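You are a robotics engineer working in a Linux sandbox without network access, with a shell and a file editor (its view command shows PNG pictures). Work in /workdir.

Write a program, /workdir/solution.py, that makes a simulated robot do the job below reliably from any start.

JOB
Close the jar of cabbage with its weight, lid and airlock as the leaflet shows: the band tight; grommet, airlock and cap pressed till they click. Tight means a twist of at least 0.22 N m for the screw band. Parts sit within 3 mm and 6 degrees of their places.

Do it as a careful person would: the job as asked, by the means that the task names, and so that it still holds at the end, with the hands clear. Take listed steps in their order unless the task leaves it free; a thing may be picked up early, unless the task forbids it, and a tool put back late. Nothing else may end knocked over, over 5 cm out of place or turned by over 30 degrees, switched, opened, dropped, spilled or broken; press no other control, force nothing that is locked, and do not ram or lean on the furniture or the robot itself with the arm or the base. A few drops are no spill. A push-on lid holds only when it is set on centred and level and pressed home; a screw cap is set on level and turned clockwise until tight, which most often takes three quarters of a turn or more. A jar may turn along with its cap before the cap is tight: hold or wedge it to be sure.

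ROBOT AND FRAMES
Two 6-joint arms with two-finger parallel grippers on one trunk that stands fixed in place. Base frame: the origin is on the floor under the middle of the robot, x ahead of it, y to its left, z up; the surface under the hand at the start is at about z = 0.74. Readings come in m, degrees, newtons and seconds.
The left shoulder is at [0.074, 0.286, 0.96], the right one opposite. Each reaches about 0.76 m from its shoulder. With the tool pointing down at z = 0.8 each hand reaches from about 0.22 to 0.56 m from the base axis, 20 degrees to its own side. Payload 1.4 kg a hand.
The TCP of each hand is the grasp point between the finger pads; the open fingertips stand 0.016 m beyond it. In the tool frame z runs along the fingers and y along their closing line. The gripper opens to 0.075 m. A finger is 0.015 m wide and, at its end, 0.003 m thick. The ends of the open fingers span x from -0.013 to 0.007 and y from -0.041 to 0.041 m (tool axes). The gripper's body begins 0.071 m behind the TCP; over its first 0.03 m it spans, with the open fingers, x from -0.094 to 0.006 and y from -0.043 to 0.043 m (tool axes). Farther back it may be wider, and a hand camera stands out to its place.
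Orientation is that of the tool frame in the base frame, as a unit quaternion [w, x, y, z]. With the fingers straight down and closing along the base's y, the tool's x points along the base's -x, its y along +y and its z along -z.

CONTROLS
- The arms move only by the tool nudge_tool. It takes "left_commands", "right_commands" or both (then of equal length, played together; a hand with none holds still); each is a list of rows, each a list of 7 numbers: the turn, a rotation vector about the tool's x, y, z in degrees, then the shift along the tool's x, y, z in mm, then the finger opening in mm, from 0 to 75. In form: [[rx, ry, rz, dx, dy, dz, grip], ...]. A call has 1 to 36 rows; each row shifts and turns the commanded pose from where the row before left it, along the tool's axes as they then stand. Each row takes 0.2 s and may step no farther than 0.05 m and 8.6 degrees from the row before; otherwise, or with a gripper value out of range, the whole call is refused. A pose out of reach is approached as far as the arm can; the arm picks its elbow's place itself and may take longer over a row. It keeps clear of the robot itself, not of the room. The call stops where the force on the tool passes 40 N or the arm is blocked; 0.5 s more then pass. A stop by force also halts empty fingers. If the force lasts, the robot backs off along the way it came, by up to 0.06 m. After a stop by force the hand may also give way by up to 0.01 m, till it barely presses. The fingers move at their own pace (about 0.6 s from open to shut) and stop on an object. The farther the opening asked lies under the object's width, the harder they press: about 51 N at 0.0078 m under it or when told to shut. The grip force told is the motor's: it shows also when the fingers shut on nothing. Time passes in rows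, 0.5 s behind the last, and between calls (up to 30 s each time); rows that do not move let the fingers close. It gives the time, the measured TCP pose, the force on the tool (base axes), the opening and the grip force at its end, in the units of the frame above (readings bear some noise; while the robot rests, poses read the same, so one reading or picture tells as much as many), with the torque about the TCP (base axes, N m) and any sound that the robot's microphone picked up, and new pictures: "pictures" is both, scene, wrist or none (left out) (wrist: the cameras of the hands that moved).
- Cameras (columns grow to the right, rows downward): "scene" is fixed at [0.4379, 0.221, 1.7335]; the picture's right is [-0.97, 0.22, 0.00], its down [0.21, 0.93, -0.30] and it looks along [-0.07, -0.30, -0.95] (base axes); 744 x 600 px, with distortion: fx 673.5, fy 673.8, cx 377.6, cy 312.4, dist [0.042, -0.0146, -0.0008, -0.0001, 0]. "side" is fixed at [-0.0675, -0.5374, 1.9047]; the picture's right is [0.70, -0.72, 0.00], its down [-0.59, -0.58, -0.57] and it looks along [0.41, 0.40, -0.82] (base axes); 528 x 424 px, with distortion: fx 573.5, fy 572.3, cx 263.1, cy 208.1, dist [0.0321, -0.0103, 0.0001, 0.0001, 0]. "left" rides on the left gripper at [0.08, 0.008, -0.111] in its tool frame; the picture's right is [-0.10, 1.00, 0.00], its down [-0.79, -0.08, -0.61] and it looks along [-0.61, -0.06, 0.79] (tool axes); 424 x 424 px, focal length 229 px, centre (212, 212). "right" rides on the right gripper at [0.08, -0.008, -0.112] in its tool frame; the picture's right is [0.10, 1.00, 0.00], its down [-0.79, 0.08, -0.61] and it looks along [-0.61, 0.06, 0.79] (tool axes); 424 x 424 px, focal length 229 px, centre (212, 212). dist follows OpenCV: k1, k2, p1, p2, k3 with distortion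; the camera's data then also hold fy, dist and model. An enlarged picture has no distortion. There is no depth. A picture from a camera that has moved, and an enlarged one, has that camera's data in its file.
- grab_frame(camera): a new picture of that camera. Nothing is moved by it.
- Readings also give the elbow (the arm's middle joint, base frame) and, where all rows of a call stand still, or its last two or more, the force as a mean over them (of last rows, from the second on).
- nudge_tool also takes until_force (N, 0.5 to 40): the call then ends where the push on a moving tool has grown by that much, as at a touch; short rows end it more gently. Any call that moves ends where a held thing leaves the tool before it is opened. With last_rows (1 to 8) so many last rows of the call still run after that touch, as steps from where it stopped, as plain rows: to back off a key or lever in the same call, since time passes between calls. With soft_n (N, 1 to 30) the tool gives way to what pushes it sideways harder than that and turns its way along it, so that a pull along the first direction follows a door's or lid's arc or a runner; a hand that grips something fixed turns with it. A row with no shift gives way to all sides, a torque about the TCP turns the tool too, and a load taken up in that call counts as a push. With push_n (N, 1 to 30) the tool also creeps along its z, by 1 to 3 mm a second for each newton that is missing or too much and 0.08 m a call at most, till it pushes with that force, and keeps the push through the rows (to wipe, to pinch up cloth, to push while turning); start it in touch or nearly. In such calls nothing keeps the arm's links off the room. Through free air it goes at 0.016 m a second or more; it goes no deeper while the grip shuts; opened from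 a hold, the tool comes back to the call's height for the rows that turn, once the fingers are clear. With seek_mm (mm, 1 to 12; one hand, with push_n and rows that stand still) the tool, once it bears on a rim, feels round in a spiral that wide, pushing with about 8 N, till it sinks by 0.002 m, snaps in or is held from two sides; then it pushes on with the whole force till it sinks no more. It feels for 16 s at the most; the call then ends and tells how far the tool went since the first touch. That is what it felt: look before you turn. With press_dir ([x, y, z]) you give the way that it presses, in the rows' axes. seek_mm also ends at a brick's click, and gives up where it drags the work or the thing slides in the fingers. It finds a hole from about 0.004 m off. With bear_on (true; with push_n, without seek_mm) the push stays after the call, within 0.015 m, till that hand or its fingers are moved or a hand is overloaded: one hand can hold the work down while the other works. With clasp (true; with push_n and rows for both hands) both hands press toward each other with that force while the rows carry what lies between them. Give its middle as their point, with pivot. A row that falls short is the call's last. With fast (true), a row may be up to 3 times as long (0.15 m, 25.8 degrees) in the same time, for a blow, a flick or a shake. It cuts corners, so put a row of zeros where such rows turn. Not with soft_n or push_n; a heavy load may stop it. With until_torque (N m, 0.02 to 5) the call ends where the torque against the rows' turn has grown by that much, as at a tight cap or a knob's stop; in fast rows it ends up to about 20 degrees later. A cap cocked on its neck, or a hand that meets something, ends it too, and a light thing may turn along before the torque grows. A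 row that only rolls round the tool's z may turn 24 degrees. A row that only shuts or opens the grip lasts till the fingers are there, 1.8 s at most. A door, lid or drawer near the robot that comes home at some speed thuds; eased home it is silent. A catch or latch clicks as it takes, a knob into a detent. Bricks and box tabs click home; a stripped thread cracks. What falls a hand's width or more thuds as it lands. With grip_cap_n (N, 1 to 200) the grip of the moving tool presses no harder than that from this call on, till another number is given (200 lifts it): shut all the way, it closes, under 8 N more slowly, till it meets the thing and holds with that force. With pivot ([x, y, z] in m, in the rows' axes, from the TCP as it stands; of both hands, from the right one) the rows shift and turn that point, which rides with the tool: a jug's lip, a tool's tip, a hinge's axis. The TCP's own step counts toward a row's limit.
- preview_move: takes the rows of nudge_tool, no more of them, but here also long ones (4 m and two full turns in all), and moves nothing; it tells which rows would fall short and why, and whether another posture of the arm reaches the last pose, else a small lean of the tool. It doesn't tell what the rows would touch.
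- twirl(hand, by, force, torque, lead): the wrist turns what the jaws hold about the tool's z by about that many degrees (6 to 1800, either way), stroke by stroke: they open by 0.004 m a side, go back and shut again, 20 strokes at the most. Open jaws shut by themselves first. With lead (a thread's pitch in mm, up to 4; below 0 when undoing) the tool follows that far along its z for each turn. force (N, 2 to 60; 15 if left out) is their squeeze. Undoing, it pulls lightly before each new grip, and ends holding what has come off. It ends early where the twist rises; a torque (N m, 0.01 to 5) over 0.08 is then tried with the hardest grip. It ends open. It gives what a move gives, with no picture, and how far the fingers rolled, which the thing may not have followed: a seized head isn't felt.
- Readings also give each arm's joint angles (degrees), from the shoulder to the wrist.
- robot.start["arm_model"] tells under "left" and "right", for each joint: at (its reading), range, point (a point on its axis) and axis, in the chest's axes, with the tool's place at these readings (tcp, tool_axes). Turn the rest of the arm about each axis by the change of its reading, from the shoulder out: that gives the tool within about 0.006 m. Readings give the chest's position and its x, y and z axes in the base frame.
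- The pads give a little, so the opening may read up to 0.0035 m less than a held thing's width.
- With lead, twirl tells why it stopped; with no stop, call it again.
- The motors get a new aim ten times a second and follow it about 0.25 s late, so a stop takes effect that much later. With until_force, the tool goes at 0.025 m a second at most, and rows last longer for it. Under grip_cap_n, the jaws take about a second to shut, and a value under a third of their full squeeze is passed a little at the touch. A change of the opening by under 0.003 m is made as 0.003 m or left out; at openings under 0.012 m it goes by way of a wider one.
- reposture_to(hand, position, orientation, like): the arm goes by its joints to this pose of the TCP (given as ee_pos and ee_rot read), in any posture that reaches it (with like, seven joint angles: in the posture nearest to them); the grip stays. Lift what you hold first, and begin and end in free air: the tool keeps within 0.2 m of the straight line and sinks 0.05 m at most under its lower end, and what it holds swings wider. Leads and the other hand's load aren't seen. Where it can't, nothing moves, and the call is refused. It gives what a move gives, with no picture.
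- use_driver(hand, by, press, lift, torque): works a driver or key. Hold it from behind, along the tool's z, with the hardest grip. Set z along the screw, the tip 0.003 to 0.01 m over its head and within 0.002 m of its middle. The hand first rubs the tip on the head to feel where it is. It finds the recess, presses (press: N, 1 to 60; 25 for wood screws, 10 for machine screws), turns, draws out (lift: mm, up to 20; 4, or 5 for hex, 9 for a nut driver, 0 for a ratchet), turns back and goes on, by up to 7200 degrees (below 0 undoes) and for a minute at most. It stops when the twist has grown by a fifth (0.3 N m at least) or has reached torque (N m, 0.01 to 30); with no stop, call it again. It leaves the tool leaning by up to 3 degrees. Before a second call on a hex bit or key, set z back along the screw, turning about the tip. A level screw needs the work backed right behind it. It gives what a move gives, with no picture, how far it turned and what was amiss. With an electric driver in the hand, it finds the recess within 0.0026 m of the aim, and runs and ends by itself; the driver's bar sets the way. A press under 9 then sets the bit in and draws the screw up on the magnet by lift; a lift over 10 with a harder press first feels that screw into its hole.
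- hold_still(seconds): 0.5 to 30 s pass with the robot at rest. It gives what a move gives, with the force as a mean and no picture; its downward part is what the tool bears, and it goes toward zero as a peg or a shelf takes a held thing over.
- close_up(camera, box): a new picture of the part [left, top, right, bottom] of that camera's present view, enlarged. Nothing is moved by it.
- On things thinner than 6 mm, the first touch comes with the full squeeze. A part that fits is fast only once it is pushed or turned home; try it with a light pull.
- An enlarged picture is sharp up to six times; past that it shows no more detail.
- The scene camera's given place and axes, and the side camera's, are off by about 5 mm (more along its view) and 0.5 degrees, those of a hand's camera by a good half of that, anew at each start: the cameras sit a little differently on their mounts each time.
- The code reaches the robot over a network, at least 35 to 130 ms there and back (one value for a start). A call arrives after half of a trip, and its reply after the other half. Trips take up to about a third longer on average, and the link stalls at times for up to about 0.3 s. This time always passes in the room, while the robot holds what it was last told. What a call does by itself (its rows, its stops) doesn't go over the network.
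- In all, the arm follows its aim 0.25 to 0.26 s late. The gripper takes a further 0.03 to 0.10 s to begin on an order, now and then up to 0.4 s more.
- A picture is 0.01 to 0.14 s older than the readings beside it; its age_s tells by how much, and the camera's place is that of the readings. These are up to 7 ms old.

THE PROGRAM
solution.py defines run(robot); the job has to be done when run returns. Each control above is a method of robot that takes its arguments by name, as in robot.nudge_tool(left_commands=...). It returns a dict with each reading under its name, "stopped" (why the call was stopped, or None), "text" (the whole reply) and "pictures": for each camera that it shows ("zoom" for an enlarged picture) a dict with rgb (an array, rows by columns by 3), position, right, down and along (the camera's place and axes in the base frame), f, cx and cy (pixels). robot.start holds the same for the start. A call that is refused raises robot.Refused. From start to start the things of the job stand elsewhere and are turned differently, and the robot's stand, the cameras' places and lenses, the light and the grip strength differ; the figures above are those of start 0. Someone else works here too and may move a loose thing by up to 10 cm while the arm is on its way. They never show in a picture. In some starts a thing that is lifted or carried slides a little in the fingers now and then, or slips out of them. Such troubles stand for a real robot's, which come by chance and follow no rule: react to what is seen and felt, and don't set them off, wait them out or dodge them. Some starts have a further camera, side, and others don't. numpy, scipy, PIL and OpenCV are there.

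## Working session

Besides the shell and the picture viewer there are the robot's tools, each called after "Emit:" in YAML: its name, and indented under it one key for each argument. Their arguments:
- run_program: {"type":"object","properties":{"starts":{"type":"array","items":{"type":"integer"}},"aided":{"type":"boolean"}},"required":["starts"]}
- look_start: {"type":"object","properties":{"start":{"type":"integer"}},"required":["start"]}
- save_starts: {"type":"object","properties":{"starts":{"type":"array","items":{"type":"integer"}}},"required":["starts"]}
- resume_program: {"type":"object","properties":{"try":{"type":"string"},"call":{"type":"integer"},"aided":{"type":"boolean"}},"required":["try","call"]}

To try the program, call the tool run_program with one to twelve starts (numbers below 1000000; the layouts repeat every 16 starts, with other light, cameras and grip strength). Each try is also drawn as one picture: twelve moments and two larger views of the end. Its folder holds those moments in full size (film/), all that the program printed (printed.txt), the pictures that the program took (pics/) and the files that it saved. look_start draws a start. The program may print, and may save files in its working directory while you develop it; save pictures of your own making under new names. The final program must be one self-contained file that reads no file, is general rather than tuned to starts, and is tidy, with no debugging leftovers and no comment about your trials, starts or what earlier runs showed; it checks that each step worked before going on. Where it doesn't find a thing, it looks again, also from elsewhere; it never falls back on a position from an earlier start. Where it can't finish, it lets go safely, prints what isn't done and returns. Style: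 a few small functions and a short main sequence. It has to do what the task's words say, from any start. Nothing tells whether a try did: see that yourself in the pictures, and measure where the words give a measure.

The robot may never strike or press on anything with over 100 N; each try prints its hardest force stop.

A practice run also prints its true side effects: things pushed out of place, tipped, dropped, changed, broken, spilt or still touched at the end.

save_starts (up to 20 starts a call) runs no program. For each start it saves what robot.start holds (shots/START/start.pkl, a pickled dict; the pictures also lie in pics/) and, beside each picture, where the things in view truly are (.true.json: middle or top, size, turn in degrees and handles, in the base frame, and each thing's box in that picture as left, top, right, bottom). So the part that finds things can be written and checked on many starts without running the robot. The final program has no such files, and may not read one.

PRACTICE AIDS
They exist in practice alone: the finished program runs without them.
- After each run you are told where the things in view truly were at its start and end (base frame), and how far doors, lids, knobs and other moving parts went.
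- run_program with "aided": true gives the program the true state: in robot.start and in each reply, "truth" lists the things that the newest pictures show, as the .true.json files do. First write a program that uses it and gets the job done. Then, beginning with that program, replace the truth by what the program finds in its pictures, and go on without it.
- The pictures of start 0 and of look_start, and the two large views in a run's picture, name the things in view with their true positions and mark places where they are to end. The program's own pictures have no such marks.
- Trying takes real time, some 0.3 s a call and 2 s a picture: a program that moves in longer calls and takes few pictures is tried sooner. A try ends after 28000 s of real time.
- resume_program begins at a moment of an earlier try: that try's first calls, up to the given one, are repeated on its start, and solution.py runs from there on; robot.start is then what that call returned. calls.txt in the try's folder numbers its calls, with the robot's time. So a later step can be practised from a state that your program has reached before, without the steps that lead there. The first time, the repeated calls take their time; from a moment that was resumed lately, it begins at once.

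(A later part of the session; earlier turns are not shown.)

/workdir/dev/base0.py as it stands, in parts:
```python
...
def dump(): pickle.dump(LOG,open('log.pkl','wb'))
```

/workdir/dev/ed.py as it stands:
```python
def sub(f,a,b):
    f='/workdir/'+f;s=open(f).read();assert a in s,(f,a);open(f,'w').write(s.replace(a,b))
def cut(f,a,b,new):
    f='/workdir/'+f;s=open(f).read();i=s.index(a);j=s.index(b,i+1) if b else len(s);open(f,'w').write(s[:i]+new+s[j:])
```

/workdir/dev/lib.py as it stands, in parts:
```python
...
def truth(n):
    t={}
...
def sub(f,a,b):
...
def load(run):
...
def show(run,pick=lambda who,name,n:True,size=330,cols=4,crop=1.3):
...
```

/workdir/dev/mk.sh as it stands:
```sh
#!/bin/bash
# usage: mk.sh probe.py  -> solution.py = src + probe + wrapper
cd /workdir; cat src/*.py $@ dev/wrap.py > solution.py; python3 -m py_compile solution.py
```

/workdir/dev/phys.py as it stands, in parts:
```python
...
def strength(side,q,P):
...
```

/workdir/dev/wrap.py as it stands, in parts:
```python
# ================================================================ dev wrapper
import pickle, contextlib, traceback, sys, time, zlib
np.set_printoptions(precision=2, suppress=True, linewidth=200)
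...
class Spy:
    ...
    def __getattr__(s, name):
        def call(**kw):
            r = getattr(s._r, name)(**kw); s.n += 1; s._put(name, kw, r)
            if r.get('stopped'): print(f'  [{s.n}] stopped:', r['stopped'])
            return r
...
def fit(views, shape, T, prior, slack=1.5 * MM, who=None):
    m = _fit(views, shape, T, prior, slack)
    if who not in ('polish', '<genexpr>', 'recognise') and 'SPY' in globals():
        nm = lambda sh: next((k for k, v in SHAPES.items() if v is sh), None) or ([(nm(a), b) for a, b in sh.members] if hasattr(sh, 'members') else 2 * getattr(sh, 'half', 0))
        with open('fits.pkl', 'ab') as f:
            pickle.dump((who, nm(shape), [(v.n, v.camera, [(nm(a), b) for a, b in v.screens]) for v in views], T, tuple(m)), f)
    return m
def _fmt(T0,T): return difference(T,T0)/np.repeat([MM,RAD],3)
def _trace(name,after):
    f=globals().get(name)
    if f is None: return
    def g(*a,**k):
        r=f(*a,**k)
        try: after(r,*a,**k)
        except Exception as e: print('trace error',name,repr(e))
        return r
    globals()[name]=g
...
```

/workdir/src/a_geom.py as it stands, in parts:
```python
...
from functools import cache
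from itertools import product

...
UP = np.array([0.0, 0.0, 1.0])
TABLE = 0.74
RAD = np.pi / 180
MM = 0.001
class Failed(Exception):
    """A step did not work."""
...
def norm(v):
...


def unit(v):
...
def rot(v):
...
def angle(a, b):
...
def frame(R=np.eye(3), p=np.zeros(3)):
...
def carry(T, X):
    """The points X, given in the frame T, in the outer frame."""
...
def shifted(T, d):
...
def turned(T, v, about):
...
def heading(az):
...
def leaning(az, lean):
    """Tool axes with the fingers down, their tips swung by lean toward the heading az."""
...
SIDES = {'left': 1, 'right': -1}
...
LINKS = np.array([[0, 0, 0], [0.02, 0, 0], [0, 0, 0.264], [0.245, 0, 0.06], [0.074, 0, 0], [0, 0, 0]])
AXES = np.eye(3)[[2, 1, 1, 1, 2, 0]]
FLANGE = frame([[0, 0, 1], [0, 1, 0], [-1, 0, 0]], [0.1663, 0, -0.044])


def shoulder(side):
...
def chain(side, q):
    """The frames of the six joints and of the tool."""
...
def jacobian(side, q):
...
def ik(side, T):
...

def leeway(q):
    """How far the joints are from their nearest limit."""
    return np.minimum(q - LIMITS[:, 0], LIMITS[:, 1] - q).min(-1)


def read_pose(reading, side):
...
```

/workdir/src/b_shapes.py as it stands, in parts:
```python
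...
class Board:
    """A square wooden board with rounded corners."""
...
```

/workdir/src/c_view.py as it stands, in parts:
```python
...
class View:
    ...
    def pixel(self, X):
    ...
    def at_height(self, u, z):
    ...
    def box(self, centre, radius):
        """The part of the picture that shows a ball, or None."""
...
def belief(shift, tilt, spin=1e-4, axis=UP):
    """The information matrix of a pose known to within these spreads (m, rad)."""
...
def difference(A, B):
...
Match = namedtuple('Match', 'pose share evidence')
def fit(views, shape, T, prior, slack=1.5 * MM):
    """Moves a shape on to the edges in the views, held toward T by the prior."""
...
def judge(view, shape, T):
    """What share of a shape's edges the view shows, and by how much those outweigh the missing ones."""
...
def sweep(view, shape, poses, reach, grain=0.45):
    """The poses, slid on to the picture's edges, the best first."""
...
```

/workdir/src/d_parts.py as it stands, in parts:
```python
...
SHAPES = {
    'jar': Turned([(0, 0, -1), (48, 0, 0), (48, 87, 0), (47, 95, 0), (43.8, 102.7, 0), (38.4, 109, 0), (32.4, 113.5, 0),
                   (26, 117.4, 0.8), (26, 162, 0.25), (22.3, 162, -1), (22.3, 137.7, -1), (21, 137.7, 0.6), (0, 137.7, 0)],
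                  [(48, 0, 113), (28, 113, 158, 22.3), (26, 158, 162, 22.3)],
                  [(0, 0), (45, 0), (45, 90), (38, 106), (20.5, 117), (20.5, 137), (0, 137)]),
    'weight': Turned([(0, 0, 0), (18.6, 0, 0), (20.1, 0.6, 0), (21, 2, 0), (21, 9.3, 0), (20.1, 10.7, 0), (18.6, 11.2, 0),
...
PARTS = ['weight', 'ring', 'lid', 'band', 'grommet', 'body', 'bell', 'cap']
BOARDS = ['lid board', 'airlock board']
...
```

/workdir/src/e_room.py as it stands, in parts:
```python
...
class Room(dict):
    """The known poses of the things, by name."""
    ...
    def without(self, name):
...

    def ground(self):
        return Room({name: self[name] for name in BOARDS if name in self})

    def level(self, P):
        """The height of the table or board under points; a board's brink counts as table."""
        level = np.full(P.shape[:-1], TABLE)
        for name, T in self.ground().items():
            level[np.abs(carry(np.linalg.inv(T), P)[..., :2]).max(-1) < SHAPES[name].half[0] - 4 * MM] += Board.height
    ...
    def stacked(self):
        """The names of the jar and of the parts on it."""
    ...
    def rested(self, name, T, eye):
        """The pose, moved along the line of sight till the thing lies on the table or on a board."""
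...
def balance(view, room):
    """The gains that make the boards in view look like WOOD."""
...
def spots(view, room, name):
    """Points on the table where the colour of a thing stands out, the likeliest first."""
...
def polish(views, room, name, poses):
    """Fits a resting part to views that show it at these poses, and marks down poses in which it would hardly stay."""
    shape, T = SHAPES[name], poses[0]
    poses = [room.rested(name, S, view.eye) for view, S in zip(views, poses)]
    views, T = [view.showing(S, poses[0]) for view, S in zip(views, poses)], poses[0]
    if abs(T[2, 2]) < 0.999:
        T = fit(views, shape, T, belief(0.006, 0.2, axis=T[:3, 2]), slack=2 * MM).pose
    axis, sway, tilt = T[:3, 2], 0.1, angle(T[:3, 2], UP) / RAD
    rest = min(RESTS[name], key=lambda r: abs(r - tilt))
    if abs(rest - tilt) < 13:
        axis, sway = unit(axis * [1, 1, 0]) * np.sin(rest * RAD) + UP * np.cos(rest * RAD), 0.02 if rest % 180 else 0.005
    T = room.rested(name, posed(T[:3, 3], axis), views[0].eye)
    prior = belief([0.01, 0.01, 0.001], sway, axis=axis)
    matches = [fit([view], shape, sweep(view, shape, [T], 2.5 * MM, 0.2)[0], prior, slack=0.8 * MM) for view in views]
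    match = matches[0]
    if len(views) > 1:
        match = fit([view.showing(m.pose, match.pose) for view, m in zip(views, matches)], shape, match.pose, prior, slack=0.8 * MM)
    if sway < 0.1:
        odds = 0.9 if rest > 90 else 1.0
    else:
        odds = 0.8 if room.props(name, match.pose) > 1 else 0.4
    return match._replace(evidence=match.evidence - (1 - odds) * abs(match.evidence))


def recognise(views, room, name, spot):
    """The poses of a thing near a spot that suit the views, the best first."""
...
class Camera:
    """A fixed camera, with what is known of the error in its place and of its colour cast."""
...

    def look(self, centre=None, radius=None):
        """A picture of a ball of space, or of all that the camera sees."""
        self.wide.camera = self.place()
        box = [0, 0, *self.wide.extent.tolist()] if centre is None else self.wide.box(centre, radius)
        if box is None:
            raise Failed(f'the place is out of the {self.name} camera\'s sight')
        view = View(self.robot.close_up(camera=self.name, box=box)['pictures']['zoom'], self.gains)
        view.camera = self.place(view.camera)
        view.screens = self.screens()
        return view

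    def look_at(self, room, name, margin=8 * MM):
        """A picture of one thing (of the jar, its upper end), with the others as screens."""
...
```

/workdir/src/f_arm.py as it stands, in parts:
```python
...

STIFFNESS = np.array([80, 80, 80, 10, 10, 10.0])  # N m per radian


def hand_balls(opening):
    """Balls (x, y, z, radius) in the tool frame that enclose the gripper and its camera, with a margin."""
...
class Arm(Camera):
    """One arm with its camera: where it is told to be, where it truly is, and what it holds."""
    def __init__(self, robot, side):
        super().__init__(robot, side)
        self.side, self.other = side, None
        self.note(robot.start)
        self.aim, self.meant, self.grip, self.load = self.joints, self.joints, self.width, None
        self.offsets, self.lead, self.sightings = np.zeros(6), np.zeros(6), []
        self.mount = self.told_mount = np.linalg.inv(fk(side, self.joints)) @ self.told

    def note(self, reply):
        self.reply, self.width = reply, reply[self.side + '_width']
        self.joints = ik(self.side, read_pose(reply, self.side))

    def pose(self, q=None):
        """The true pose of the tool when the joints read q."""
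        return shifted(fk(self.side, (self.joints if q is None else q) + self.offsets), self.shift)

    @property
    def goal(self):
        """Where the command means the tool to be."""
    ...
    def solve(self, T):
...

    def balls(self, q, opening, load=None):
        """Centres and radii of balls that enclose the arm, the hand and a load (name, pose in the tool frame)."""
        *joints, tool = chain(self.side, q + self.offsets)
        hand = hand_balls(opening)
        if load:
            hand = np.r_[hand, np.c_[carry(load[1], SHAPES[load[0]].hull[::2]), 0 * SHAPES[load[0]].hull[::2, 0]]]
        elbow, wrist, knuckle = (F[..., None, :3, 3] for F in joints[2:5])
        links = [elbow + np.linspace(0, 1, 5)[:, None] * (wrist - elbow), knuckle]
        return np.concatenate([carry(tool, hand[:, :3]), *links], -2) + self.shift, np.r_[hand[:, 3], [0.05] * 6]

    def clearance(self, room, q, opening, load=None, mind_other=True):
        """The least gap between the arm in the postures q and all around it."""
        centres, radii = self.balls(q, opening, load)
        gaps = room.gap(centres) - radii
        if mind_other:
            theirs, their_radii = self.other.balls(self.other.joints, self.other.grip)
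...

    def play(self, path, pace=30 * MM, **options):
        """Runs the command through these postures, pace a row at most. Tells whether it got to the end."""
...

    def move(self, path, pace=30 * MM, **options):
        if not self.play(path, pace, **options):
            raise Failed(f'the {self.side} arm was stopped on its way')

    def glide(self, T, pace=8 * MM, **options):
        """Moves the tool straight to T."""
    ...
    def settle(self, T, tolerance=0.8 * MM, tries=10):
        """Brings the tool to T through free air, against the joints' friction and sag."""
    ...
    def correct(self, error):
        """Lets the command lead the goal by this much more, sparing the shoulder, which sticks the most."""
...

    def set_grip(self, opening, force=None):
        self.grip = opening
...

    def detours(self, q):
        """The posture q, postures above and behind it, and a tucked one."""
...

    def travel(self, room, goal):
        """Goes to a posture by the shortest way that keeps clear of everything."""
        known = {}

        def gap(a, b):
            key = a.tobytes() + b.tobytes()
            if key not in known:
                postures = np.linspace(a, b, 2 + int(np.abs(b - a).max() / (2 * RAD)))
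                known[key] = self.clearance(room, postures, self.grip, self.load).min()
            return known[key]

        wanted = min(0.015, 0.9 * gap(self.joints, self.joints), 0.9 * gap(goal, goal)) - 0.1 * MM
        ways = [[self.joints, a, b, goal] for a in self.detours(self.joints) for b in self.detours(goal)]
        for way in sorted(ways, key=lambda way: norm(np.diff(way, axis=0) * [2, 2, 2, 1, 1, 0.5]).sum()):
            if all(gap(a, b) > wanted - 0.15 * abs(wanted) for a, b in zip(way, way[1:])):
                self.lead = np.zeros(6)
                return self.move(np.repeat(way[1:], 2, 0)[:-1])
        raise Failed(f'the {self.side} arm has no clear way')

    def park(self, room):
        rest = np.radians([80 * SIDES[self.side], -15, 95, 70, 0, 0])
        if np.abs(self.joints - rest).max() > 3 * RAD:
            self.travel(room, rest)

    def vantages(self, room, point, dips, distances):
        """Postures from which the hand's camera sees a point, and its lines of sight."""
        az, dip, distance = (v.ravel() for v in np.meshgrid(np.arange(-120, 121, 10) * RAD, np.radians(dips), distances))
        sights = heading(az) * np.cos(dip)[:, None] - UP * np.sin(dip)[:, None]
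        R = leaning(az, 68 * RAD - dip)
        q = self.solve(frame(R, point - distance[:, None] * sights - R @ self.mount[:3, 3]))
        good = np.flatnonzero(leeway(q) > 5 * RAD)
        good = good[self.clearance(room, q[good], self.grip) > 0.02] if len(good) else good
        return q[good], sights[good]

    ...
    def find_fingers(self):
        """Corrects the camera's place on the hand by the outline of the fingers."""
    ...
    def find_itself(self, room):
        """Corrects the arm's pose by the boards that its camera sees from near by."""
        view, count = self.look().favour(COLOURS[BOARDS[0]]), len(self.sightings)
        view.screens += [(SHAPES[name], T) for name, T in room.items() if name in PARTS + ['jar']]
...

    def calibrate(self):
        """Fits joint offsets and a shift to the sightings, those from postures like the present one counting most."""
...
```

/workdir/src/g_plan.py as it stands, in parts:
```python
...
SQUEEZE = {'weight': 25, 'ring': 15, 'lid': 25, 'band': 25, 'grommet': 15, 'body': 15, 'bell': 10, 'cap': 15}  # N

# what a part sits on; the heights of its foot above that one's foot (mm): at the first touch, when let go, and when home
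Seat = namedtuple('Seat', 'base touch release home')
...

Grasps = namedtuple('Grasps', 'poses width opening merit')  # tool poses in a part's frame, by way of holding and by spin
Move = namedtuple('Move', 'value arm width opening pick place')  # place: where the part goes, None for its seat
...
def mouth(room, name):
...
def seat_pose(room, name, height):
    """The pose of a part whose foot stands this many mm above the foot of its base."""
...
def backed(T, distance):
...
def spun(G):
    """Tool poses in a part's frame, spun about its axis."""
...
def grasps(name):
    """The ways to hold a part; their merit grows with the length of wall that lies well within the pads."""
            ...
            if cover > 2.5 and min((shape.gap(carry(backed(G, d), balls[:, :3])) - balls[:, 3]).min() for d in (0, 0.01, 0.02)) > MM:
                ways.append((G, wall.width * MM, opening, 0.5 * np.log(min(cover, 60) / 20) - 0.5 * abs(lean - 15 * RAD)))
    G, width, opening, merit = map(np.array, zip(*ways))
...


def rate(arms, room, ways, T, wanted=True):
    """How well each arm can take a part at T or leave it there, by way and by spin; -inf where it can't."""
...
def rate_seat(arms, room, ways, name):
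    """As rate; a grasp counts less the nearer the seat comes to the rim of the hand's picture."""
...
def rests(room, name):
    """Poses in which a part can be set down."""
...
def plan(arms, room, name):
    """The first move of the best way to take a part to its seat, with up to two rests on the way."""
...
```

```bash
cd /workdir; cat > /tmp/e.py <<'EOF'
exec(open('/workdir/dev/ed.py').read())
f='src/a_geom.py'
sub(f,"from itertools import product","from itertools import islice, product")
sub(f,'''def leeway(q):''','''def strength(side, q, point):
    """The greatest downward force at a point that the joints keep up without counting as blocked."""
    levers = [np.cross(F[..., :3, :3] @ axis, point - F[..., :3, 3])[..., 2] for F, axis in zip(chain(side, q), AXES)]
    return (0.185 * STIFFNESS / (np.abs(np.stack(levers, -1)) + 1e-6)).min(-1)


def leeway(q):''')
sub(f,"AXES = np.eye(3)[[2, 1, 1, 1, 2, 0]]\n","AXES = np.eye(3)[[2, 1, 1, 1, 2, 0]]\nSTIFFNESS = np.array([80, 80, 80, 10, 10, 10.0])  # N m per radian\n")
f='src/f_arm.py'
sub(f,"STIFFNESS = np.array([80, 80, 80, 10, 10, 10.0])  # N m per radian\n","Load = namedtuple('Load', 'name pose width opening')  # a held part, its pose in the tool frame, and its grasp\n")
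sub(f,"        self.side, self.other = side, None\n","        self.side, self.other, self.clicks = side, None, 0\n")
sub(f,"        self.joints = ik(self.side, read_pose(reply, self.side))\n\n","""        self.joints = ik(self.side, read_pose(reply, self.side))
        self.clicks += any(sound in (reply.get('heard') or '') for sound in ('snap', 'click'))

    @property
    def gripping(self):
        return self.reply[self.side + '_grip_force'] > 3 and self.width > MM

""")
sub(f,"and a load (name, pose in the tool frame).","and its load.")
sub(f,"hand = np.r_[hand, np.c_[carry(load[1], SHAPES[load[0]].hull[::2]), 0 * SHAPES[load[0]].hull[::2, 0]]]","hand = np.r_[hand, np.pad(carry(load.pose, SHAPES[load.name].hull[::2]), ((0, 0), (0, 1)))]")
cut(f,"    def clearance(","    def play(",'''    def clearance(self, room, q):
        """The least gap between the arm in the postures q and all around it."""
        centres, radii = self.balls(q)
        theirs, their_radii = self.other.balls(self.other.joints)
        distance, nearest = cKDTree(theirs).query(centres, distance_upper_bound=0.17)
        return (np.minimum(room.gap(centres), distance - np.r_[their_radii, 0][nearest] - 0.025) - radii).min(-1)

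''')
sub(f,"def balls(self, q, opening, load=None):","def balls(self, q):")
sub(f,"        hand = hand_balls(opening)\n        if load:","        hand, load = hand_balls(self.grip), self.load\n        if load:")
sub(f,"self.clearance(room, q[good], self.grip)","self.clearance(room, q[good])")
sub(f,"raise Failed(f'the {self.side} arm was stopped on its way')","raise Failed(f'the {self.side} arm was stopped: {self.reply[\"stopped\"] or \"out of reach\"}')")
sub(f,'''    def set_grip(''','''    def bear(self, poses, force, point, ahead=0.0):
        """Runs the tool through poses, but at its present height less ahead, pressing down at a point by its joints' springs."""
        path = []
        for T in poses:
            T = shifted(T, UP * ((self.pose() - T)[2, 3] - ahead))
            q, wrench = self.solve(T), -force * np.r_[UP, np.cross(point - T[:3, 3], UP)]
            path.append(q + self.lead + jacobian(self.side, q + self.offsets).T @ wrench / STIFFNESS)
        return self.play(path, 12 * MM)

    def keep_over(self, T, gain):
        self.correct(gain * difference(T, self.pose()) * [1, 1, 0, 0.5, 0.5, 0.5])

    def relax(self):
        self.play([self.joints + self.lead], 10 * MM)

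    def set_grip(''')
cut(f,"    def travel(","    def vantages(",'''    def travel(self, room, goal):
        """Goes to a posture by the shortest way that keeps well clear of everything."""
        stops = [self.detours(self.joints), self.detours(goal)]
        ends = np.array([self.joints, goal])
        tight = self.clearance(room, ends)

        @cache
        def berth(a, b):
            """The widest berth that a leg keeps, allowing for its ends being near to things."""
            postures = np.linspace(a, b, 2 + int(np.abs(np.subtract(a, b)).max() / (2 * RAD)))
            gaps, away = self.clearance(room, postures), norm(self.pose(postures)[:, None, :3, 3] - self.pose(ends)[:, :3, 3])
            return np.maximum(gaps, ((gaps[:, None] - tight + 0.15 * abs(tight) + MM) / (7 * away + 1e-6)).max(1)).min()

        ways = sorted(([ends[0], a, b, goal] for a, b in product(*stops)),
                      key=lambda way: norm(np.diff(way, axis=0) * [2, 2, 2, 1, 1, 0.5]).sum())
        for wanted, way in product((0.035, 0.015, 0.005), ways):
            if all(berth(tuple(a), tuple(b)) > wanted for a, b in zip(way, way[1:])):
                self.lead = np.zeros(6)
                self.move(np.repeat(way[1:], 2, 0)[:-1])
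                if np.abs(self.joints - self.aim).max() > 2 * RAD:
                    self.aim = self.joints
                    self.move([goal])
                return
        raise Failed(f'the {self.side} arm has no clear way')

    def park(self, room):
        """Gets out of the way and out of the cameras' sight; a load stays over the table."""
        rest = np.radians([25, 5, 95, 70, 0, 0] if self.load else [80, -15, 95, 70, 0, 0]) * [SIDES[self.side], 1, 1, 1, 1, 1]
        if np.abs(self.joints - rest).max() > 3 * RAD:
            self.travel(room, rest)

''')
sub(f,'''        view, count = self.look().favour''','''        if self.sightings:
            self.calibrate()
        view, count = self.look().favour''')
f='src/g_plan.py'
cut(f,"# what a part sits on","Grasps = ",'''# what a part sits on, and the heights of its foot above that one's foot (mm):
# at the first touch, from which on it may be let go, at which it is let go, and when home
Seat = namedtuple('Seat', 'base touch entered release home')
SEATS = {'weight': Seat('jar', 162, 152, 141, 137.7), 'ring': Seat('jar', 162, 160.5, 159.5, 157),
         'lid': Seat('ring', 9, 6.5, 4, 4), 'band': Seat('jar', 168, 159, 155, 150), 'grommet': Seat('lid', 16, 12.5, 9.5, 8),
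         'body': Seat('grommet', 17, 9, 5, 3), 'bell': Seat('body', 74, 64, 54, 27), 'cap': Seat('body', 74, 70.5, 67.5, 66)}

''')
sub(f,"- 0.5 * abs(lean - 15 * RAD)","- np.interp(abs(lean / RAD - 15), [0, 45, 150], [0, 0.7, 1.2])")
f='src/e_room.py'
sub(f,'''    def ground(self):
        return Room({name: self[name] for name in BOARDS if name in self})
''','''    def ground(self):
        return Room({name: self[name] for name in BOARDS if name in self})

    def fixtures(self):
        """The room without the parts that lie about."""
        return Room({name: T for name, T in self.items() if name not in PARTS or name in self.stacked()})
''')
sub(f,"    return match._replace(evidence=match.evidence - (1 - odds) * abs(match.evidence))","    return Match(match.pose, matches[-1].share, match.evidence - (1 - odds) * abs(match.evidence))")
sub(f,'''and marks down poses in which it would hardly stay."""''','''and marks down poses in which it would hardly stay.

    The share is that of the last view."""''')
EOF
python3 /tmp/e.py; git -C /workdir status 2>/dev/null | head -1; mkdir -p bak; cp src/h_work.py bak/h_work_old.py; rm src/h_work.py
cat > src/h_find.py <<'EOF'


# ---------------------------------------------------------------- finding the things

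class Cell:
    """The robot's arms and fixed cameras, and what they know of the room."""

    def __init__(self, robot):
        self.arms, self.room = [Arm(robot, side) for side in SIDES], Room()
        self.arms[0].other, self.arms[1].other = self.arms[::-1]
        self.cameras = [Camera(robot, name) for name in ('scene', 'side') if name in robot.start['pictures']]
        self.scene = self.cameras[0]

    def park(self):
        for arm in sorted(self.arms, key=lambda arm: arm.load is not None):
            arm.park(self.room)


def candidates(camera, room, name, overview):
    """The poses of a thing at the spots where its colour shows, the best first."""
    matches = []
    for spot in islice(spots(overview, room, name), 5):
        if camera.sees(spot):
            matches.append(recognise([camera.look(spot, max(0.06, 1.3 * SHAPES[name].size))], room, name, spot)[0])
            if matches[-1].share > 0.7 or name in ('leaflet', 'jar'):
                break
    return [match.pose for match in sorted(matches, key=lambda match: -match.evidence) if match.share > 0.25]


def find(cell, name, overview):
    """The pose of a large thing, by the scene camera or else by another."""
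    for camera in cell.cameras:
        for T in candidates(camera, cell.room, name, overview if camera is cell.scene else camera.look()):
            return T
    raise Failed(f'the {name} was not found')


def survey(cell):
    """Finds the boards, by them the scene camera's errors, and then all the other things."""
    room, scene = cell.room, cell.scene
    cell.park()
    overview = scene.look()
    for name in BOARDS:
        room[name] = find(cell, name, overview)
    sight = np.mean([unit(room[name][:3, 3] - overview.eye) for name in BOARDS], 0)
    scene.gains = balance(overview, room)
    scene.shift = sight / sight[2] * np.average([TABLE + Board.height / 2 - room[name][2, 3] for name in BOARDS], weights=[2, 1])
    overview = scene.look()
    for name in BOARDS:
        room[name] = room.rested(name, shifted(room[name], scene.shift), overview.eye)
    for name in ('leaflet', 'jar'):
        room[name] = find(cell, name, overview)
    for name in ('cap', 'bell', 'ring', 'band', 'lid', 'weight', 'body', 'grommet'):
        room.update({name: T for T in candidates(scene, room, name, overview)[:1]})


def warm_up(arm, room):
    """Finds the errors of an arm's readings by looking at the boards from several postures."""
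    arm.find_fingers()
    near, far = sorted(room.ground().values(), key=lambda T: -T[1, 3] * SIDES[arm.side])
    for board, dip, distance, swing in ((near, 55, 0.38, 0), (near, 40, 0.3, 35), (far, 45, 0.34, 0), (near, 55, 0.28, -25)):
        postures, sights = arm.vantages(room, board[:3, 3], dip + np.array([-10, 0, 10]), [distance, distance + 0.05])
        if len(postures):
            wish = rot(swing * RAD * UP) @ unit((board[:3, 3] - shoulder(arm.side)) * [1, 1, 0]) - UP * np.tan(dip * RAD)
            arm.travel(room, postures[np.argmax(sights @ wish)])
            arm.find_itself(room)
    arm.park(room)


def match_jar(camera, room, spot, reach):
    """The jar, with what is on it, near a spot."""
    stack, T = room.stack()
    T = shifted(T, (spot - T[:3, 3]) * [1, 1, 0])
    view = camera.look(T[:3, 3] - 0.04 * UP, 0.07 + reach)
    seen = view.at_height(view.pixel(sweep(view, stack, [T], reach)[0][:3, 3]), T[2, 3])
    return fit([view], stack, frame(p=seen), belief([0.02, 0.02, 1e-3], 1e-4), slack=2 * MM)


def follow_jar(cell):
    """Looks whether the jar stands where it did, and finds it again if it does not."""
    room = cell.room
    names, T = room.stacked(), room.stack()[1]
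    match = match_jar(cell.scene, room, T[:3, 3], 0.012)
    if match.share < 0.5:
        match = max([match] + [match_jar(camera, room, spot, 0.04) for camera in cell.cameras
                               for spot in islice(spots(camera.look(), room.ground(), 'jar'), 2)], key=lambda m: m.evidence)
    if match.share < 0.3:
        raise Failed('the jar was not found')
    room.update({name: shifted(room[name], (match.pose - T)[:3, 3] * [1, 1, 0]) for name in names})


def take_stock(cell):
    """Clears the cameras' sight and looks whether the jar or a board has been moved."""
    room = cell.room
    cell.park()
    follow_jar(cell)
    overview = cell.scene.look()
    overview.screens = [(SHAPES[name], room[name]) for name in room.stacked()]
    for name in BOARDS:
        if judge(overview, SHAPES[name], room[name])[0] < 0.4:
            room[name] = room.rested(name, find(cell, name, overview), overview.eye)


def look_closely(cell, name, views):
    """A picture of a part from near by, from a side that the other views don't show."""
    room, options = cell.room, []
    point = room[name][:3, 3]
    seen_from = unit(point - np.array([view.eye for view in views]))
    for arm in cell.arms:
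        postures, sights = arm.vantages(room, point, [30, 42, 55], [0.2, 0.25])
        rays = point - sights[:, None] * np.arange(0.03, 0.2, 0.01)[:, None]
        unhindered = np.minimum(room.without(name).gap(rays).min(1) / SHAPES[name].size, 0.8)
        value = 2 * unhindered - (sights @ seen_from.T).max(1) - 3 * norm((arm.pose(postures) @ arm.mount)[:, :3, 3] - point)
        value += 0.7 * np.abs(sights @ room[name][:3, 2]) * (name == 'bell')
        options += [(v, arm, q) for v, q in zip(value - 0.4 * postures[:, 4] ** 2 - abs(point[1] - shoulder(arm.side)[1]), postures)]
    if not options:
        raise Failed(f'no hand gets near the {name}')
    _, arm, q = max(options, key=lambda option: option[0])
    arm.other.park(room)
    arm.travel(room, q)
    arm.find_itself(room)
    return arm.look_at(room, name, 0.025)


def examine(cell, name):
    """Looks at a part from more and more sides till it is clear how it lies; tells whether it is there at all."""
    room = cell.room
    cell.park()
    views = [cell.scene.look_at(room, name, 0.025)]
    for _ in range(3):
        views.append(look_closely(cell, name, views))
        best, *others = recognise(views, room, name, room[name][:3, 3])
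        if best.share < (0.42 if name == 'body' else 0.55):
            return False
        room[name] = best.pose
        if all(m.evidence < best.evidence - MARGIN for m in others if angle(m.pose[:3, 2], best.pose[:3, 2]) > 25 * RAD):
            break
    return True


def guesses(cell, name):
    """Where a part may be: where it was, then wherever the fixed cameras and the hands' cameras show its colour."""
    room = cell.room
    if name in room:
        yield room[name]
    for camera in cell.cameras:
        cell.park()
        yield from candidates(camera, room.fixtures(), name, camera.look())[:3]
    for arm, y in product(cell.arms, (0.35, 0.1)):
        postures, sights = arm.vantages(room, np.array([0.45, y * SIDES[arm.side], TABLE]), [55, 65], [0.38, 0.44])
        if len(postures):
            arm.other.park(room)
            arm.travel(room, postures[sights[:, 0].argmax()])
            yield from candidates(arm, room.fixtures(), name, arm.look())[:2]


def locate(cell, name):
    for T in guesses(cell, name):
        cell.room[name] = T
        if examine(cell, name):
            return
        del cell.room[name]
    raise Failed(f'the {name} was not found')


MARGIN = 1.5
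EOF
cat > src/i_handle.py <<'EOF'


# ---------------------------------------------------------------- looking at the jar's top

def with_load(room, arm):
    return Room(room, **{arm.load.name: arm.pose() @ arm.load.pose}) if arm.load else room


def watch(arm, room, point):
    """Puts an arm's camera where it sees a point from the side of the other one's."""
    theirs = unit((point - arm.other.place()[:3, 3]) * [1, 1, 0])
    arm.grip = 0.075
    postures, sights = arm.vantages(room, point, [10, 20, 30], [0.24, 0.28, 0.33, 0.38])
    if not len(postures):
        raise Failed(f'the {arm.side} arm finds no place to watch from')
    distances = norm((arm.pose(postures) @ arm.mount)[:, :3, 3] - point)
    cost = (sights @ theirs) ** 2 + 2 * distances + 0.2 * postures[:, 4] ** 2 + np.abs(sights[:, 2] + 0.34)
    arm.travel(room, postures[cost.argmin()])


def register(arm, room, reach, top):
    """A picture of the jar from its neck up to the height top, by which the arm's position is corrected."""
    (stack, T), low = room.stack(), TABLE + 0.125
    view = arm.look(np.r_[T[:2, 3], (low + top) / 2], max(0.055, (top - low) / 2 + 0.008) + 0.5 * reach)
    view.screens += [(SHAPES[a.load.name], a.pose() @ a.load.pose) for a in (arm, arm.other) if a.load]
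    tried = sweep(view, stack, [shifted(T, unit(T[:3, 3] - view.eye) * d * reach) for d in (-0.6, -0.3, 0, 0.3, 0.6)], reach, 0.3)
    match = fit([view], stack, tried[0], belief(0.005, 0.01))
    if match.share < 0.5:
        raise Failed('the jar is not seen where it was')
    arm.shift = arm.shift + (T - match.pose)[:3, 3]
    view.camera = arm.place()
    return view


def measure(views, room, name, reach, turns=(np.zeros(3),)):
    """The pose of a part on or over the jar that lies within reach of where it is thought to be."""
    shape, T = SHAPES[name], room[name]
    for view in views:
        view.screens = [s for s in view.screens if isinstance(s[0], Fingers)]
        view.screens += [(SHAPES[other], room[other]) for other in room.stacked() if other != name]
    if reach < 2 * MM:
        return fit(views, shape, T, belief([reach, reach, 0.3 * reach], 0.01, axis=T[:3, 2]), slack=MM)
    for view in views * 2:
        T = sweep(view, shape, [turned(T, turn, T[:3, 3]) for turn in turns], reach, 0.25)[0]
    T = fit(views, shape, T, belief(reach, 0.1, axis=T[:3, 2]), slack=2 * MM).pose
    return fit(views, shape, T, belief(reach, 0.1, axis=T[:3, 2]), slack=0.7 * MM)


def off_seat(room, name):
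    """How far a part is beside its seat (mm), how high its foot is (mm), and its tilt (degrees)."""
    offset = (room[name] - seat_pose(room, name, 0))[:3, 3] / MM
    return norm(offset[:2]), offset[2], angle(room[name][:3, 2], UP) / RAD


def seated(room, name):
    """Whether a part is in its seat, though perhaps not yet pressed or screwed home."""
    if name not in room.stacked():
        return False
    (aside, height, tilt), seat = off_seat(room, name), SEATS[name]
    return aside < 3 and tilt < 6 and seat.home - 3 < height < min(seat.entered, seat.home + 9)


def inspect(cell, name, height, reach):
    """Measures how a part sits on the jar, both hands' cameras being in place; forgets it if it isn't there."""
    room = cell.room
    room[name] = seat_pose(room, name, height)
    views = [register(arm, room, reach, room.stack()[1][2, 3] + 0.03) for arm in cell.arms]
    turns = np.r_[[[0, 0, 0]], 0.2 * heading(np.arange(6) * np.pi / 3)]
    match = max((measure(views, room, name, r, t) for r, t in ((2 * MM, turns[:1]), (10 * MM, turns))), key=lambda m: m.evidence)
    room[name] = match.pose
    if match.share < 0.4:
        del room[name]
        raise Failed(f'the {name} is not seen on the jar')


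def gather(cell):
    """Brings both hands' cameras to the jar's top."""
    for arm in cell.arms:
        watch(arm, cell.room, cell.room.stack()[1][:3, 3])


# ---------------------------------------------------------------- taking a part and putting it down

def nearest_spin(T, G, tool):
    """The tool pose with the grasp G on a part at T, spun about the part's axis so as to be nearest to a given one."""
    M = G[:3, :3] @ tool[:3, :3].T @ T[:3, :3]
    return T @ frame(rot(UP * np.arctan2(M[0, 1] - M[1, 0], M[0, 0] + M[1, 1]))) @ G


def aim_at(arm, room, name):
    """Corrects the arm's pose and the part's by pictures from the hand."""
    if name in room.stacked():
        return register(arm, room, 0.018, mouth(room, name)[2] + 0.01)
    arm.find_itself(room)
    view, shape = arm.look_at(room, name, 0.02), SHAPES[name]
    T = room.rested(name, sweep(view, shape, [room[name]], 0.015, 0.3)[0], view.eye)
    match = fit([view], shape, T, belief([0.005, 0.005, 0.002], 0.02, axis=T[:3, 2]))
    if match.share < 0.45:
        raise Failed(f'the {name} is not where it was')
    room[name] = match.pose


def reach_for(room, name, move):
    """Puts the open fingers around a part; gives the tool's pose."""
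    arm, tool = move.arm, room[name] @ move.pick
    arm.other.park(room)
    arm.grip = move.opening
    arm.travel(room, arm.solve(backed(tool, 0.06)))
    aim_at(arm, room, name)
    tool = nearest_spin(room[name], move.pick, tool)
    arm.settle(backed(tool, 0.025), 1.5 * MM)
    arm.settle(backed(tool, 0.003), 1.5 * MM)
    arm.settle(tool, tries=4)
    return tool


def take(room, name, move):
    arm, tool = move.arm, reach_for(room, name, move)
    arm.set_grip(max(move.width - 0.005, 0), SQUEEZE[name])
    arm.move([arm.aim] * 2)
    if not arm.gripping or arm.width > move.width + 0.003:
        arm.set_grip(move.opening)
        raise Failed(f'the fingers did not get the {name}')
    arm.load = Load(name, np.linalg.inv(move.pick), move.width, move.opening)
    del room[name]
    arm.glide(shifted(tool, 0.04 * UP))


def held_way(arm):
    return Grasps(spun(np.linalg.inv(arm.load.pose))[None], np.array([arm.load.width]), np.array([arm.load.opening]), None)


def lower(arm, T, guided=0.0):
    """Lowers the tool to T, or till a light push moves it no farther; the last stretch may be guided. Gives what is left."""
    force, left = 0, (arm.pose() - T)[2, 3]
    while left > 0.5 * MM and force < 6:
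        if not arm.bear([T], force, (arm.pose() @ arm.load.pose)[:3, 3], min(left, 3 * MM)):
            raise Failed(f'the {arm.load.name} could not be lowered')
        before, left = left, (arm.pose() - T)[2, 3]
        arm.keep_over(T, 0.5 if left > guided else 0.15)
        force += before - left < MM
    arm.relax()
    return left


def let_go(arm, room):
    load, arm.load = arm.load, None
    room[load.name] = arm.pose() @ load.pose
    arm.set_grip(load.opening)
    arm.glide(backed(arm.goal, 0.04))


def set_down(arm, room, places):
    """Sets the held part down in the handiest of some poses."""
    way = held_way(arm)
    values = np.array([rate([arm], room, way, T)[0, 0] for T in places])
    if not np.isfinite(values).any():
        raise Failed(f'there is no place to set the {arm.load.name} down')
    place, spin = np.unravel_index(values.argmax(), values.shape)
    tool = places[place] @ way.poses[0, spin]
    arm.travel(room, arm.solve(shifted(tool, 0.04 * UP)))
    arm.find_itself(room)
    arm.settle(shifted(tool, 0.008 * UP), 1.5 * MM)
    lower(arm, shifted(tool, -0.002 * UP), 0.005)
    let_go(arm, room)


# ---------------------------------------------------------------- bringing a part to its seat

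def sight(arm, room, reach):
    """Measures where the held part is with respect to its seat."""
    name, base = arm.load.name, SEATS[arm.load.name].base
    views = [register(a, room, reach, mouth(with_load(room, arm), name)[2]) for a in (arm, arm.other)]
    if base != 'jar':
        room[base] = measure(views, with_load(room, arm), base, MM).pose
    match = measure(views, with_load(room, arm), name, reach, np.outer([0, -0.12, 0.12, -0.25, 0.25], arm.pose()[:3, 1]))
    if match.share < 0.45:
        raise Failed(f'the {name} is not seen in the fingers')
    arm.load = arm.load._replace(pose=np.linalg.inv(arm.pose()) @ match.pose)


def over(arm, room, height):
    """The tool pose at which the held part is upright over its seat, its foot at this height."""
    return nearest_spin(seat_pose(room, arm.load.name, height), np.linalg.inv(arm.load.pose), arm.goal)


def line_up(arm, room):
    """Brings the held part over its seat, and the other hand's camera beside it."""
    name, way = arm.load.name, held_way(arm)
    tool = seat_pose(room, name, SEATS[name].touch + 15) @ way.poses[0, rate_seat([arm], room, way, name).argmax()]
    arm.travel(room, arm.solve(tool))
    register(arm, room, 0.018, mouth(with_load(room, arm), name)[2])
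    watch(arm.other, with_load(room, arm), mouth(room, SEATS[name].base))
    sight(arm, room, 0.018)
    arm.settle(over(arm, room, SEATS[name].touch + 10), 1.5 * MM)


def centre(arm, room):
    for _ in range(6):
        arm.settle(over(arm, room, SEATS[arm.load.name].touch + 5), 0.7 * MM)
        sight(arm, room, 0.005)
        error = difference(over(arm, room, 0), arm.pose())
        if norm(error[:2]) < 0.7 * MM and norm(error[3:5]) < 1.5 * RAD:
            return


def insert(arm, room):
    """Lowers the held part into its seat and lets it go there."""
    name, seat = arm.load.name, SEATS[arm.load.name]
    for _ in range(3):
        centre(arm, room)
        left = lower(arm, over(arm, room, seat.release), (seat.touch - seat.release) * MM)
        if seat.release + left / MM < seat.entered:
            return let_go(arm, room)
        arm.glide(over(arm, room, seat.touch + 10))
    raise Failed(f'the {name} does not go in')
EOF
cat > src/j_fasten.py <<'EOF'


# ---------------------------------------------------------------- pressing and screwing home

FINGERTIPS = np.array([0.006, 0, 0.016])  # between the fingers' foremost corners
PRESS_OPENING = {'grommet': 0.013, 'body': 0.0285, 'cap': 0.02}


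def pressing_pose(arms, top):
    """The arm and the tool pose that can press hardest on a point with the fingertips, and that force."""
    az, lean = (v.ravel() for v in np.meshgrid(np.arange(-180, 180, 10) * RAD, np.arange(7.5, 51, 2.5) * RAD))
    poses, options = frame(leaning(az, lean), top - leaning(az, lean) @ FINGERTIPS), []
    for arm in arms:
        q = arm.solve(poses)
        force = strength(arm.side, q + arm.offsets, top - arm.shift)
        usable = np.minimum(leeway(q), leeway(arm.solve(shifted(poses, 0.02 * UP)))) > 3 * RAD
        options += [(min(force[i], 36) - 12 * lean[i], arm, poses[i], min(force[i], 38)) for i in np.flatnonzero(usable)]
    return max(options, key=lambda option: option[0])[1:]


def press_home(cell, name):
    """Presses a part down with two fingertips, harder and harder, till it clicks."""
    room, top = cell.room, mouth(cell.room, name)
    arm, tool, most = pressing_pose(cell.arms, top)
    arm.other.park(room)
    arm.grip, clicks = PRESS_OPENING[name], arm.clicks
    arm.travel(room, arm.solve(shifted(tool, 0.02 * UP)))
    for gap, reach in ((0.02, 0.015), (0.005, 0.005), (0.004, 0.003)):
        arm.settle(shifted(tool, gap * UP))
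        register(arm, room, reach, top[2] + 0.02)
    arm.settle(shifted(tool, 0.004 * UP), 0.6 * MM)
    arm.glide(shifted(tool, -0.004 * UP), 2 * MM)
    for force in np.arange(2, most + 1, 2):
        if arm.clicks > clicks or (arm.pose() - tool)[2, 3] < -0.02 or not arm.bear([tool] * 2, force, top):
            break
        arm.keep_over(tool, 0.3)
    arm.relax()
    arm.glide(shifted(tool, 0.02 * UP))
    if arm.clicks == clicks:
        raise Failed(f'the {name} did not click')
    room[name] = frame(p=np.r_[room[name][:2, 3], seat_pose(room, name, SEATS[name].home)[2, 3]])


def longest_stroke(arms, room):
    """The grasp with which the band can be turned farthest while pressed down, and by how many radians."""
    ways, T, options = grasps('band'), seat_pose(room, 'band', SEATS['band'].home + 2), []
    wanted = (ways.merit > -0.6) & (ways.poses[:, 0, 2, 2] < -0.6)
    for arm, values in zip(arms, rate(arms, room.without('band'), ways, T, wanted)):
        q = arm.solve(T @ ways.poses)
        good = (values > -np.inf) & (leeway(q) > 5 * RAD) & (strength(arm.side, q + arm.offsets, T[:3, 3] - arm.shift) > 22)
        good &= np.abs(q - np.roll(q, 1, 1)).max(2) < 1
        runs = np.cumprod([np.roll(good, k, 1) for k in range(18)], 0).sum(0)
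        value = np.minimum(runs, 13) + 5 * ways.merit[:, None]
        w, spin = np.unravel_index(value.argmax(), value.shape)
        options.append((Move(value[w, spin], arm, ways.width[w], ways.opening[w], ways.poses[w, spin], None), runs[w, spin] - 1))
    move, steps = max(options, key=lambda option: option[0].value)
    if steps < 2:
        raise Failed('no hand can turn the band')
    return move, steps * 12 * RAD


def turn_stroke(arm, start, axis, stroke):
    """Turns the gripped band clockwise, pressing down so that the jar stays. Gives the angle turned and whether it is tight."""
    force, firm = 16, 0
    for angle_ in np.arange(0, stroke + 1e-6, 6 * RAD)[1:]:
        tool = turned(start, -angle_ * UP, axis)
        if not arm.bear([tool], force, axis) or (arm.pose() - start)[2, 3] < -0.015:
            break
        arm.keep_over(tool, 0.2)
        firm = firm + 1 if arm.reply[arm.side + '_ft_torque'][2] > 0.33 else 0
        if firm == 3:
            break
    return angle_, firm == 3


def screw_band(cell):
    room = cell.room
    move, stroke = longest_stroke(cell.arms, room)
    arm, axis, total = move.arm, room['band'][:3, 3], 0
    room['band'] = frame(p=axis)
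    start = reach_for(room, 'band', move)
    while total < 5 * np.pi:
        arm.set_grip(0, 200)
        if abs(arm.width - move.width) > 0.005:
            break
        turn, tight = turn_stroke(arm, start, axis, stroke)
        arm.relax()
        arm.set_grip(move.opening)
        if tight:
            return arm.glide(backed(arm.goal, 0.04))
        total += turn
        start = shifted(start, -UP * turn / (2 * np.pi) * 4 * MM)
        arm.move(arm.solve(np.array([turned(start, -a * UP, axis) for a in np.linspace(turn, 0, 12)])) + arm.lead)
        arm.settle(start, 1.2 * MM, 4)
    arm.set_grip(move.opening)
    raise Failed('the band does not get tight')


# ---------------------------------------------------------------- the job

def work_on(cell, name):
    """Takes a part as far toward its place as one go allows; tells whether it is home."""
    room, seat = cell.room, SEATS[name]
    take_stock(cell)
    if name in room.stacked():
        gather(cell)
        inspect(cell, name, seat.home, 0.018)
    else:
        locate(cell, name)
    if not seated(room, name):
        move = plan(cell.arms, room, name)
        take(room, name, move)
        if move.place is not None:
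            set_down(move.arm, room, [move.place])
            return False
        line_up(move.arm, room)
        insert(move.arm, room)
        inspect(cell, name, min(seat.release, seat.home + 5) if name in ('band', *PRESS_OPENING) else seat.home, 0.006)
    if not seated(room, name):
        raise Failed(f'the {name} sits askew')
    if name == 'band':
        screw_band(cell)
        room[name] = seat_pose(room, name, seat.home)
    elif name in PRESS_OPENING:
        press_home(cell, name)
    return True


def recover(cell):
    """After a mishap: notes a part that has slipped out, and sets down one that is still held."""
    room = cell.room
    for arm in cell.arms:
        arm.relax()
        if arm.load and not arm.gripping:
            room[arm.load.name], arm.load = arm.pose() @ arm.load.pose, None
    for arm in cell.arms:
        if arm.load:
            take_stock(cell)
            set_down(arm, room, rests(room, arm.load.name))


def install(cell, name):
    """Works on a part till it is home, starting afresh after each mishap."""
    for _ in range(8):
        try:
            recover(cell)
            if work_on(cell, name):
                return
        except Failed as mishap:
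            print(f'{name}: {mishap}')
    raise Failed(f'the {name} could not be put in place')


def run(robot):
    cell, done = Cell(robot), []
    try:
        survey(cell)
        for arm in cell.arms:
            warm_up(arm, cell.room)
        for name in PARTS:
            install(cell, name)
            done.append(name)
        cell.park()
        print('the jar is closed')
    except Failed as reason:
        print(f'{reason}; not done: {", ".join(PARTS[len(done):])}')
EOF
cat > /tmp/e.py <<'EOF'
exec(open('/workdir/dev/ed.py').read())
sub('src/e_room.py','''    def look(self, centre=None, radius=None):''','''    def sees(self, point):
        self.wide.camera = self.place()
        return self.wide.box(point, 0.03) is not None

    def look(self, centre=None, radius=None):''')
EOF
python3 /tmp/e.py; python3 -c "
exec(open('/workdir/dev/lib.py').read()); print('ok')"
```

```text
ok
```

```bash
cd /workdir; cat > /tmp/e.py <<'EOF'
exec(open('/workdir/dev/ed.py').read())
cut('dev/wrap.py',"def _trace(name,after):",None,'''def _trace(name,after=None,before=None):
    f=globals().get(name)
    if f is None: return
    def safe(h,*a,**k):
        try: h and h(*a,**k)
        except Exception as e: print('trace error',name,repr(e))
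    def g(*a,**k):
        safe(before,*a,**k)
        try: r=f(*a,**k)
        except Failed: _last['failed']=name;raise
        safe(after,r,*a,**k)
        return r
    globals()[name]=g
_last={}
_fit2=fit
def fit(views,shape,T,prior,slack=1.5*MM):
    m=_fit2(views,shape,T,prior,slack,who=sys._getframe(1).f_code.co_name);_last.update(m=m,T=T,views=views,shape=shape);return m
def P_(*a): print(f'  [{SPY.n}]',*a)
def tr_(name):
    t,j=SPY.truth.get(name),SPY.truth.get('jar')
    return '' if not t or not j else f"TRUE {np.round(np.array(t['centre'])*1000-np.array(j['centre'])*[1000,1000,0]-[0,0,740+SHAPES[name].height*500])} t{t['tilt']}"
def rel_(room,name): return np.round((room[name][:3,3]-room['jar'][:3,3]*[1,1,0])/MM-[0,0,740+SHAPES[name].height*500],1),f't{angle(room[name][:3,2],UP)/RAD:.0f}'
def save_(cell,tag):
    pickle.dump(([{k:v for k,v in a.__dict__.items() if k not in('robot','other','wide','load')} for a in cell.arms+cell.cameras],dict(cell.room),SPY.start,SPY.n),open(f'state_{tag}.pkl','wb'))
def _rec(r,views,room,name,spot):
    b=r[0];riv=next((x for x in r if angle(x.pose[:3,2],b.pose[:3,2])>25*RAD),b)
    P_('recognise',name,len(views),f'sh {b.share:.2f} ev {b.evidence:.1f} riv {riv.evidence:.1f} t{angle(b.pose[:3,2],UP)/RAD:.0f}',b.pose[:2,3])
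_trace('recognise',_rec)
_trace('install',None,lambda cell,name:(print('=====',name,SPY.n,'cpu',round(time.process_time())),save_(cell,name)))
_trace('locate',lambda r,cell,name:P_('located',name,*rel_(cell.room,name),tr_(name)))
_trace('match_jar',lambda m,cam,room,*a:P_('jar',round(m.share,2),(m.pose-room.stack()[1])[:2,3]/MM,*[SPY.truth['jar'][k] for k in('centre','yaw','tilt') if 'jar' in SPY.truth]))
_trace('plan',lambda m,arms,room,name:P_('plan',m.arm.side,'lean',round(np.arctan2(-m.pick[2,0],-m.pick[2,2])/RAD),'w',m.width/MM,m.pick[:3,3]/MM,'value',round(m.value,2),None if m.place is None else (m.place[:3,3],m.place[:3,2])))
_trace('register',lambda r,arm,room,*a:P_('register',arm.side,round(_last['m'].share,2),_fmt(_last['m'].pose,room.stack()[1])[:3]))
_trace('measure',lambda m,views,room,name,*a:P_('  measure',name,[round(float(judge(v,SHAPES[name],m.pose)[0]),2) for v in views],'moved',_fmt(room[name],m.pose)[:5].round(1),'at',*rel_(Room(room,**{name:m.pose}),name),tr_(name)))
_trace('aim_at',lambda r,arm,room,name:P_('aim',name,round(_last['m'].share,2),*rel_(room,name),tr_(name)))
_trace('take',lambda r,room,name,move:P_('took',name,'width',round(move.arm.width/MM,1),move.arm.reply[move.arm.side+'_grip_force']))
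_trace('lower',lambda r,arm,T,*a:P_('lowered, left',round(r/MM,1),_fmt(T,arm.pose()).round(1)))
_trace('inspect',lambda r,cell,name,*a:P_('INSPECT',name,np.round(off_seat(cell.room,name),1),tr_(name)))
_trace('pressing_pose',lambda r,*a:P_('pressing',r[0].side,'lean',round(angle(-r[1][:3,2],UP)/RAD),'most',round(r[2])))
_trace('longest_stroke',lambda r,*a:P_('stroke',r[0].arm.side,'lean',round(np.arctan2(-r[0].pick[2,0],-r[0].pick[2,2])/RAD),round(r[1]/RAD)))
_trace('turn_stroke',lambda r,arm,start,*a:P_('turned',round(r[0]/RAD),r[1],'z',round((arm.pose()-start)[2,3]/MM,1)))
_bear=Arm.bear
def _b(s,poses,force,point,ahead=0.):
    r=_bear(s,poses,force,point,ahead)
    with open('bear.txt','a') as f: print(SPY.n,sys._getframe(1).f_code.co_name,force,r,_fmt(poses[-1],s.pose()).round(1),s.reply[s.side+'_force'],s.reply[s.side+'_ft_torque'],round(s.width/MM,1),s.reply.get('heard') or '',file=f)
    return r
Arm.bear=_b
if os.path.exists('/workdir/dev/resume.txt'):
    _path,_part=open('/workdir/dev/resume.txt').read().split()
    def survey(cell):
        A,R,start,n=pickle.load(open(f'/workdir/runs/{_path}/state_{_part}.pkl','rb'))
        for a,d in zip(cell.arms+cell.cameras,A): a.__dict__.update(d)
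        cell.room.update(R);SPY.n=n;open('first.txt','w').write(str(n))
    def warm_up(arm,room): pass
    _ci=Cell.__init__
    def _c(s,robot): robot.start=pickle.load(open(f'/workdir/runs/{_path}/state_{_part}.pkl','rb'))[2];_ci(s,robot)
    Cell.__init__=_c
    _install=install
    def install(cell,name):
        if PARTS.index(name)>=PARTS.index(_part): _install(cell,name)
''')
sub('dev/wrap.py',"import pickle,","import os, pickle,")
sub('dev/wrap.py',"if r.get('stopped'): print(f'  [{s.n}] stopped:', r['stopped'])","if r.get('stopped') or r.get('heard'): print(f'  [{s.n}] STOPPED:' if r.get('stopped') else f'  [{s.n}]', r['stopped'] or '', r.get('heard') or '')")
sub('dev/wrap.py',"'polish', '<genexpr>', 'recognise')","'polish', '<genexpr>', '<listcomp>', 'recognise')")
EOF
python3 /tmp/e.py; rm -f dev/resume.txt; dev/mk.sh
```

```text
(no output)
```

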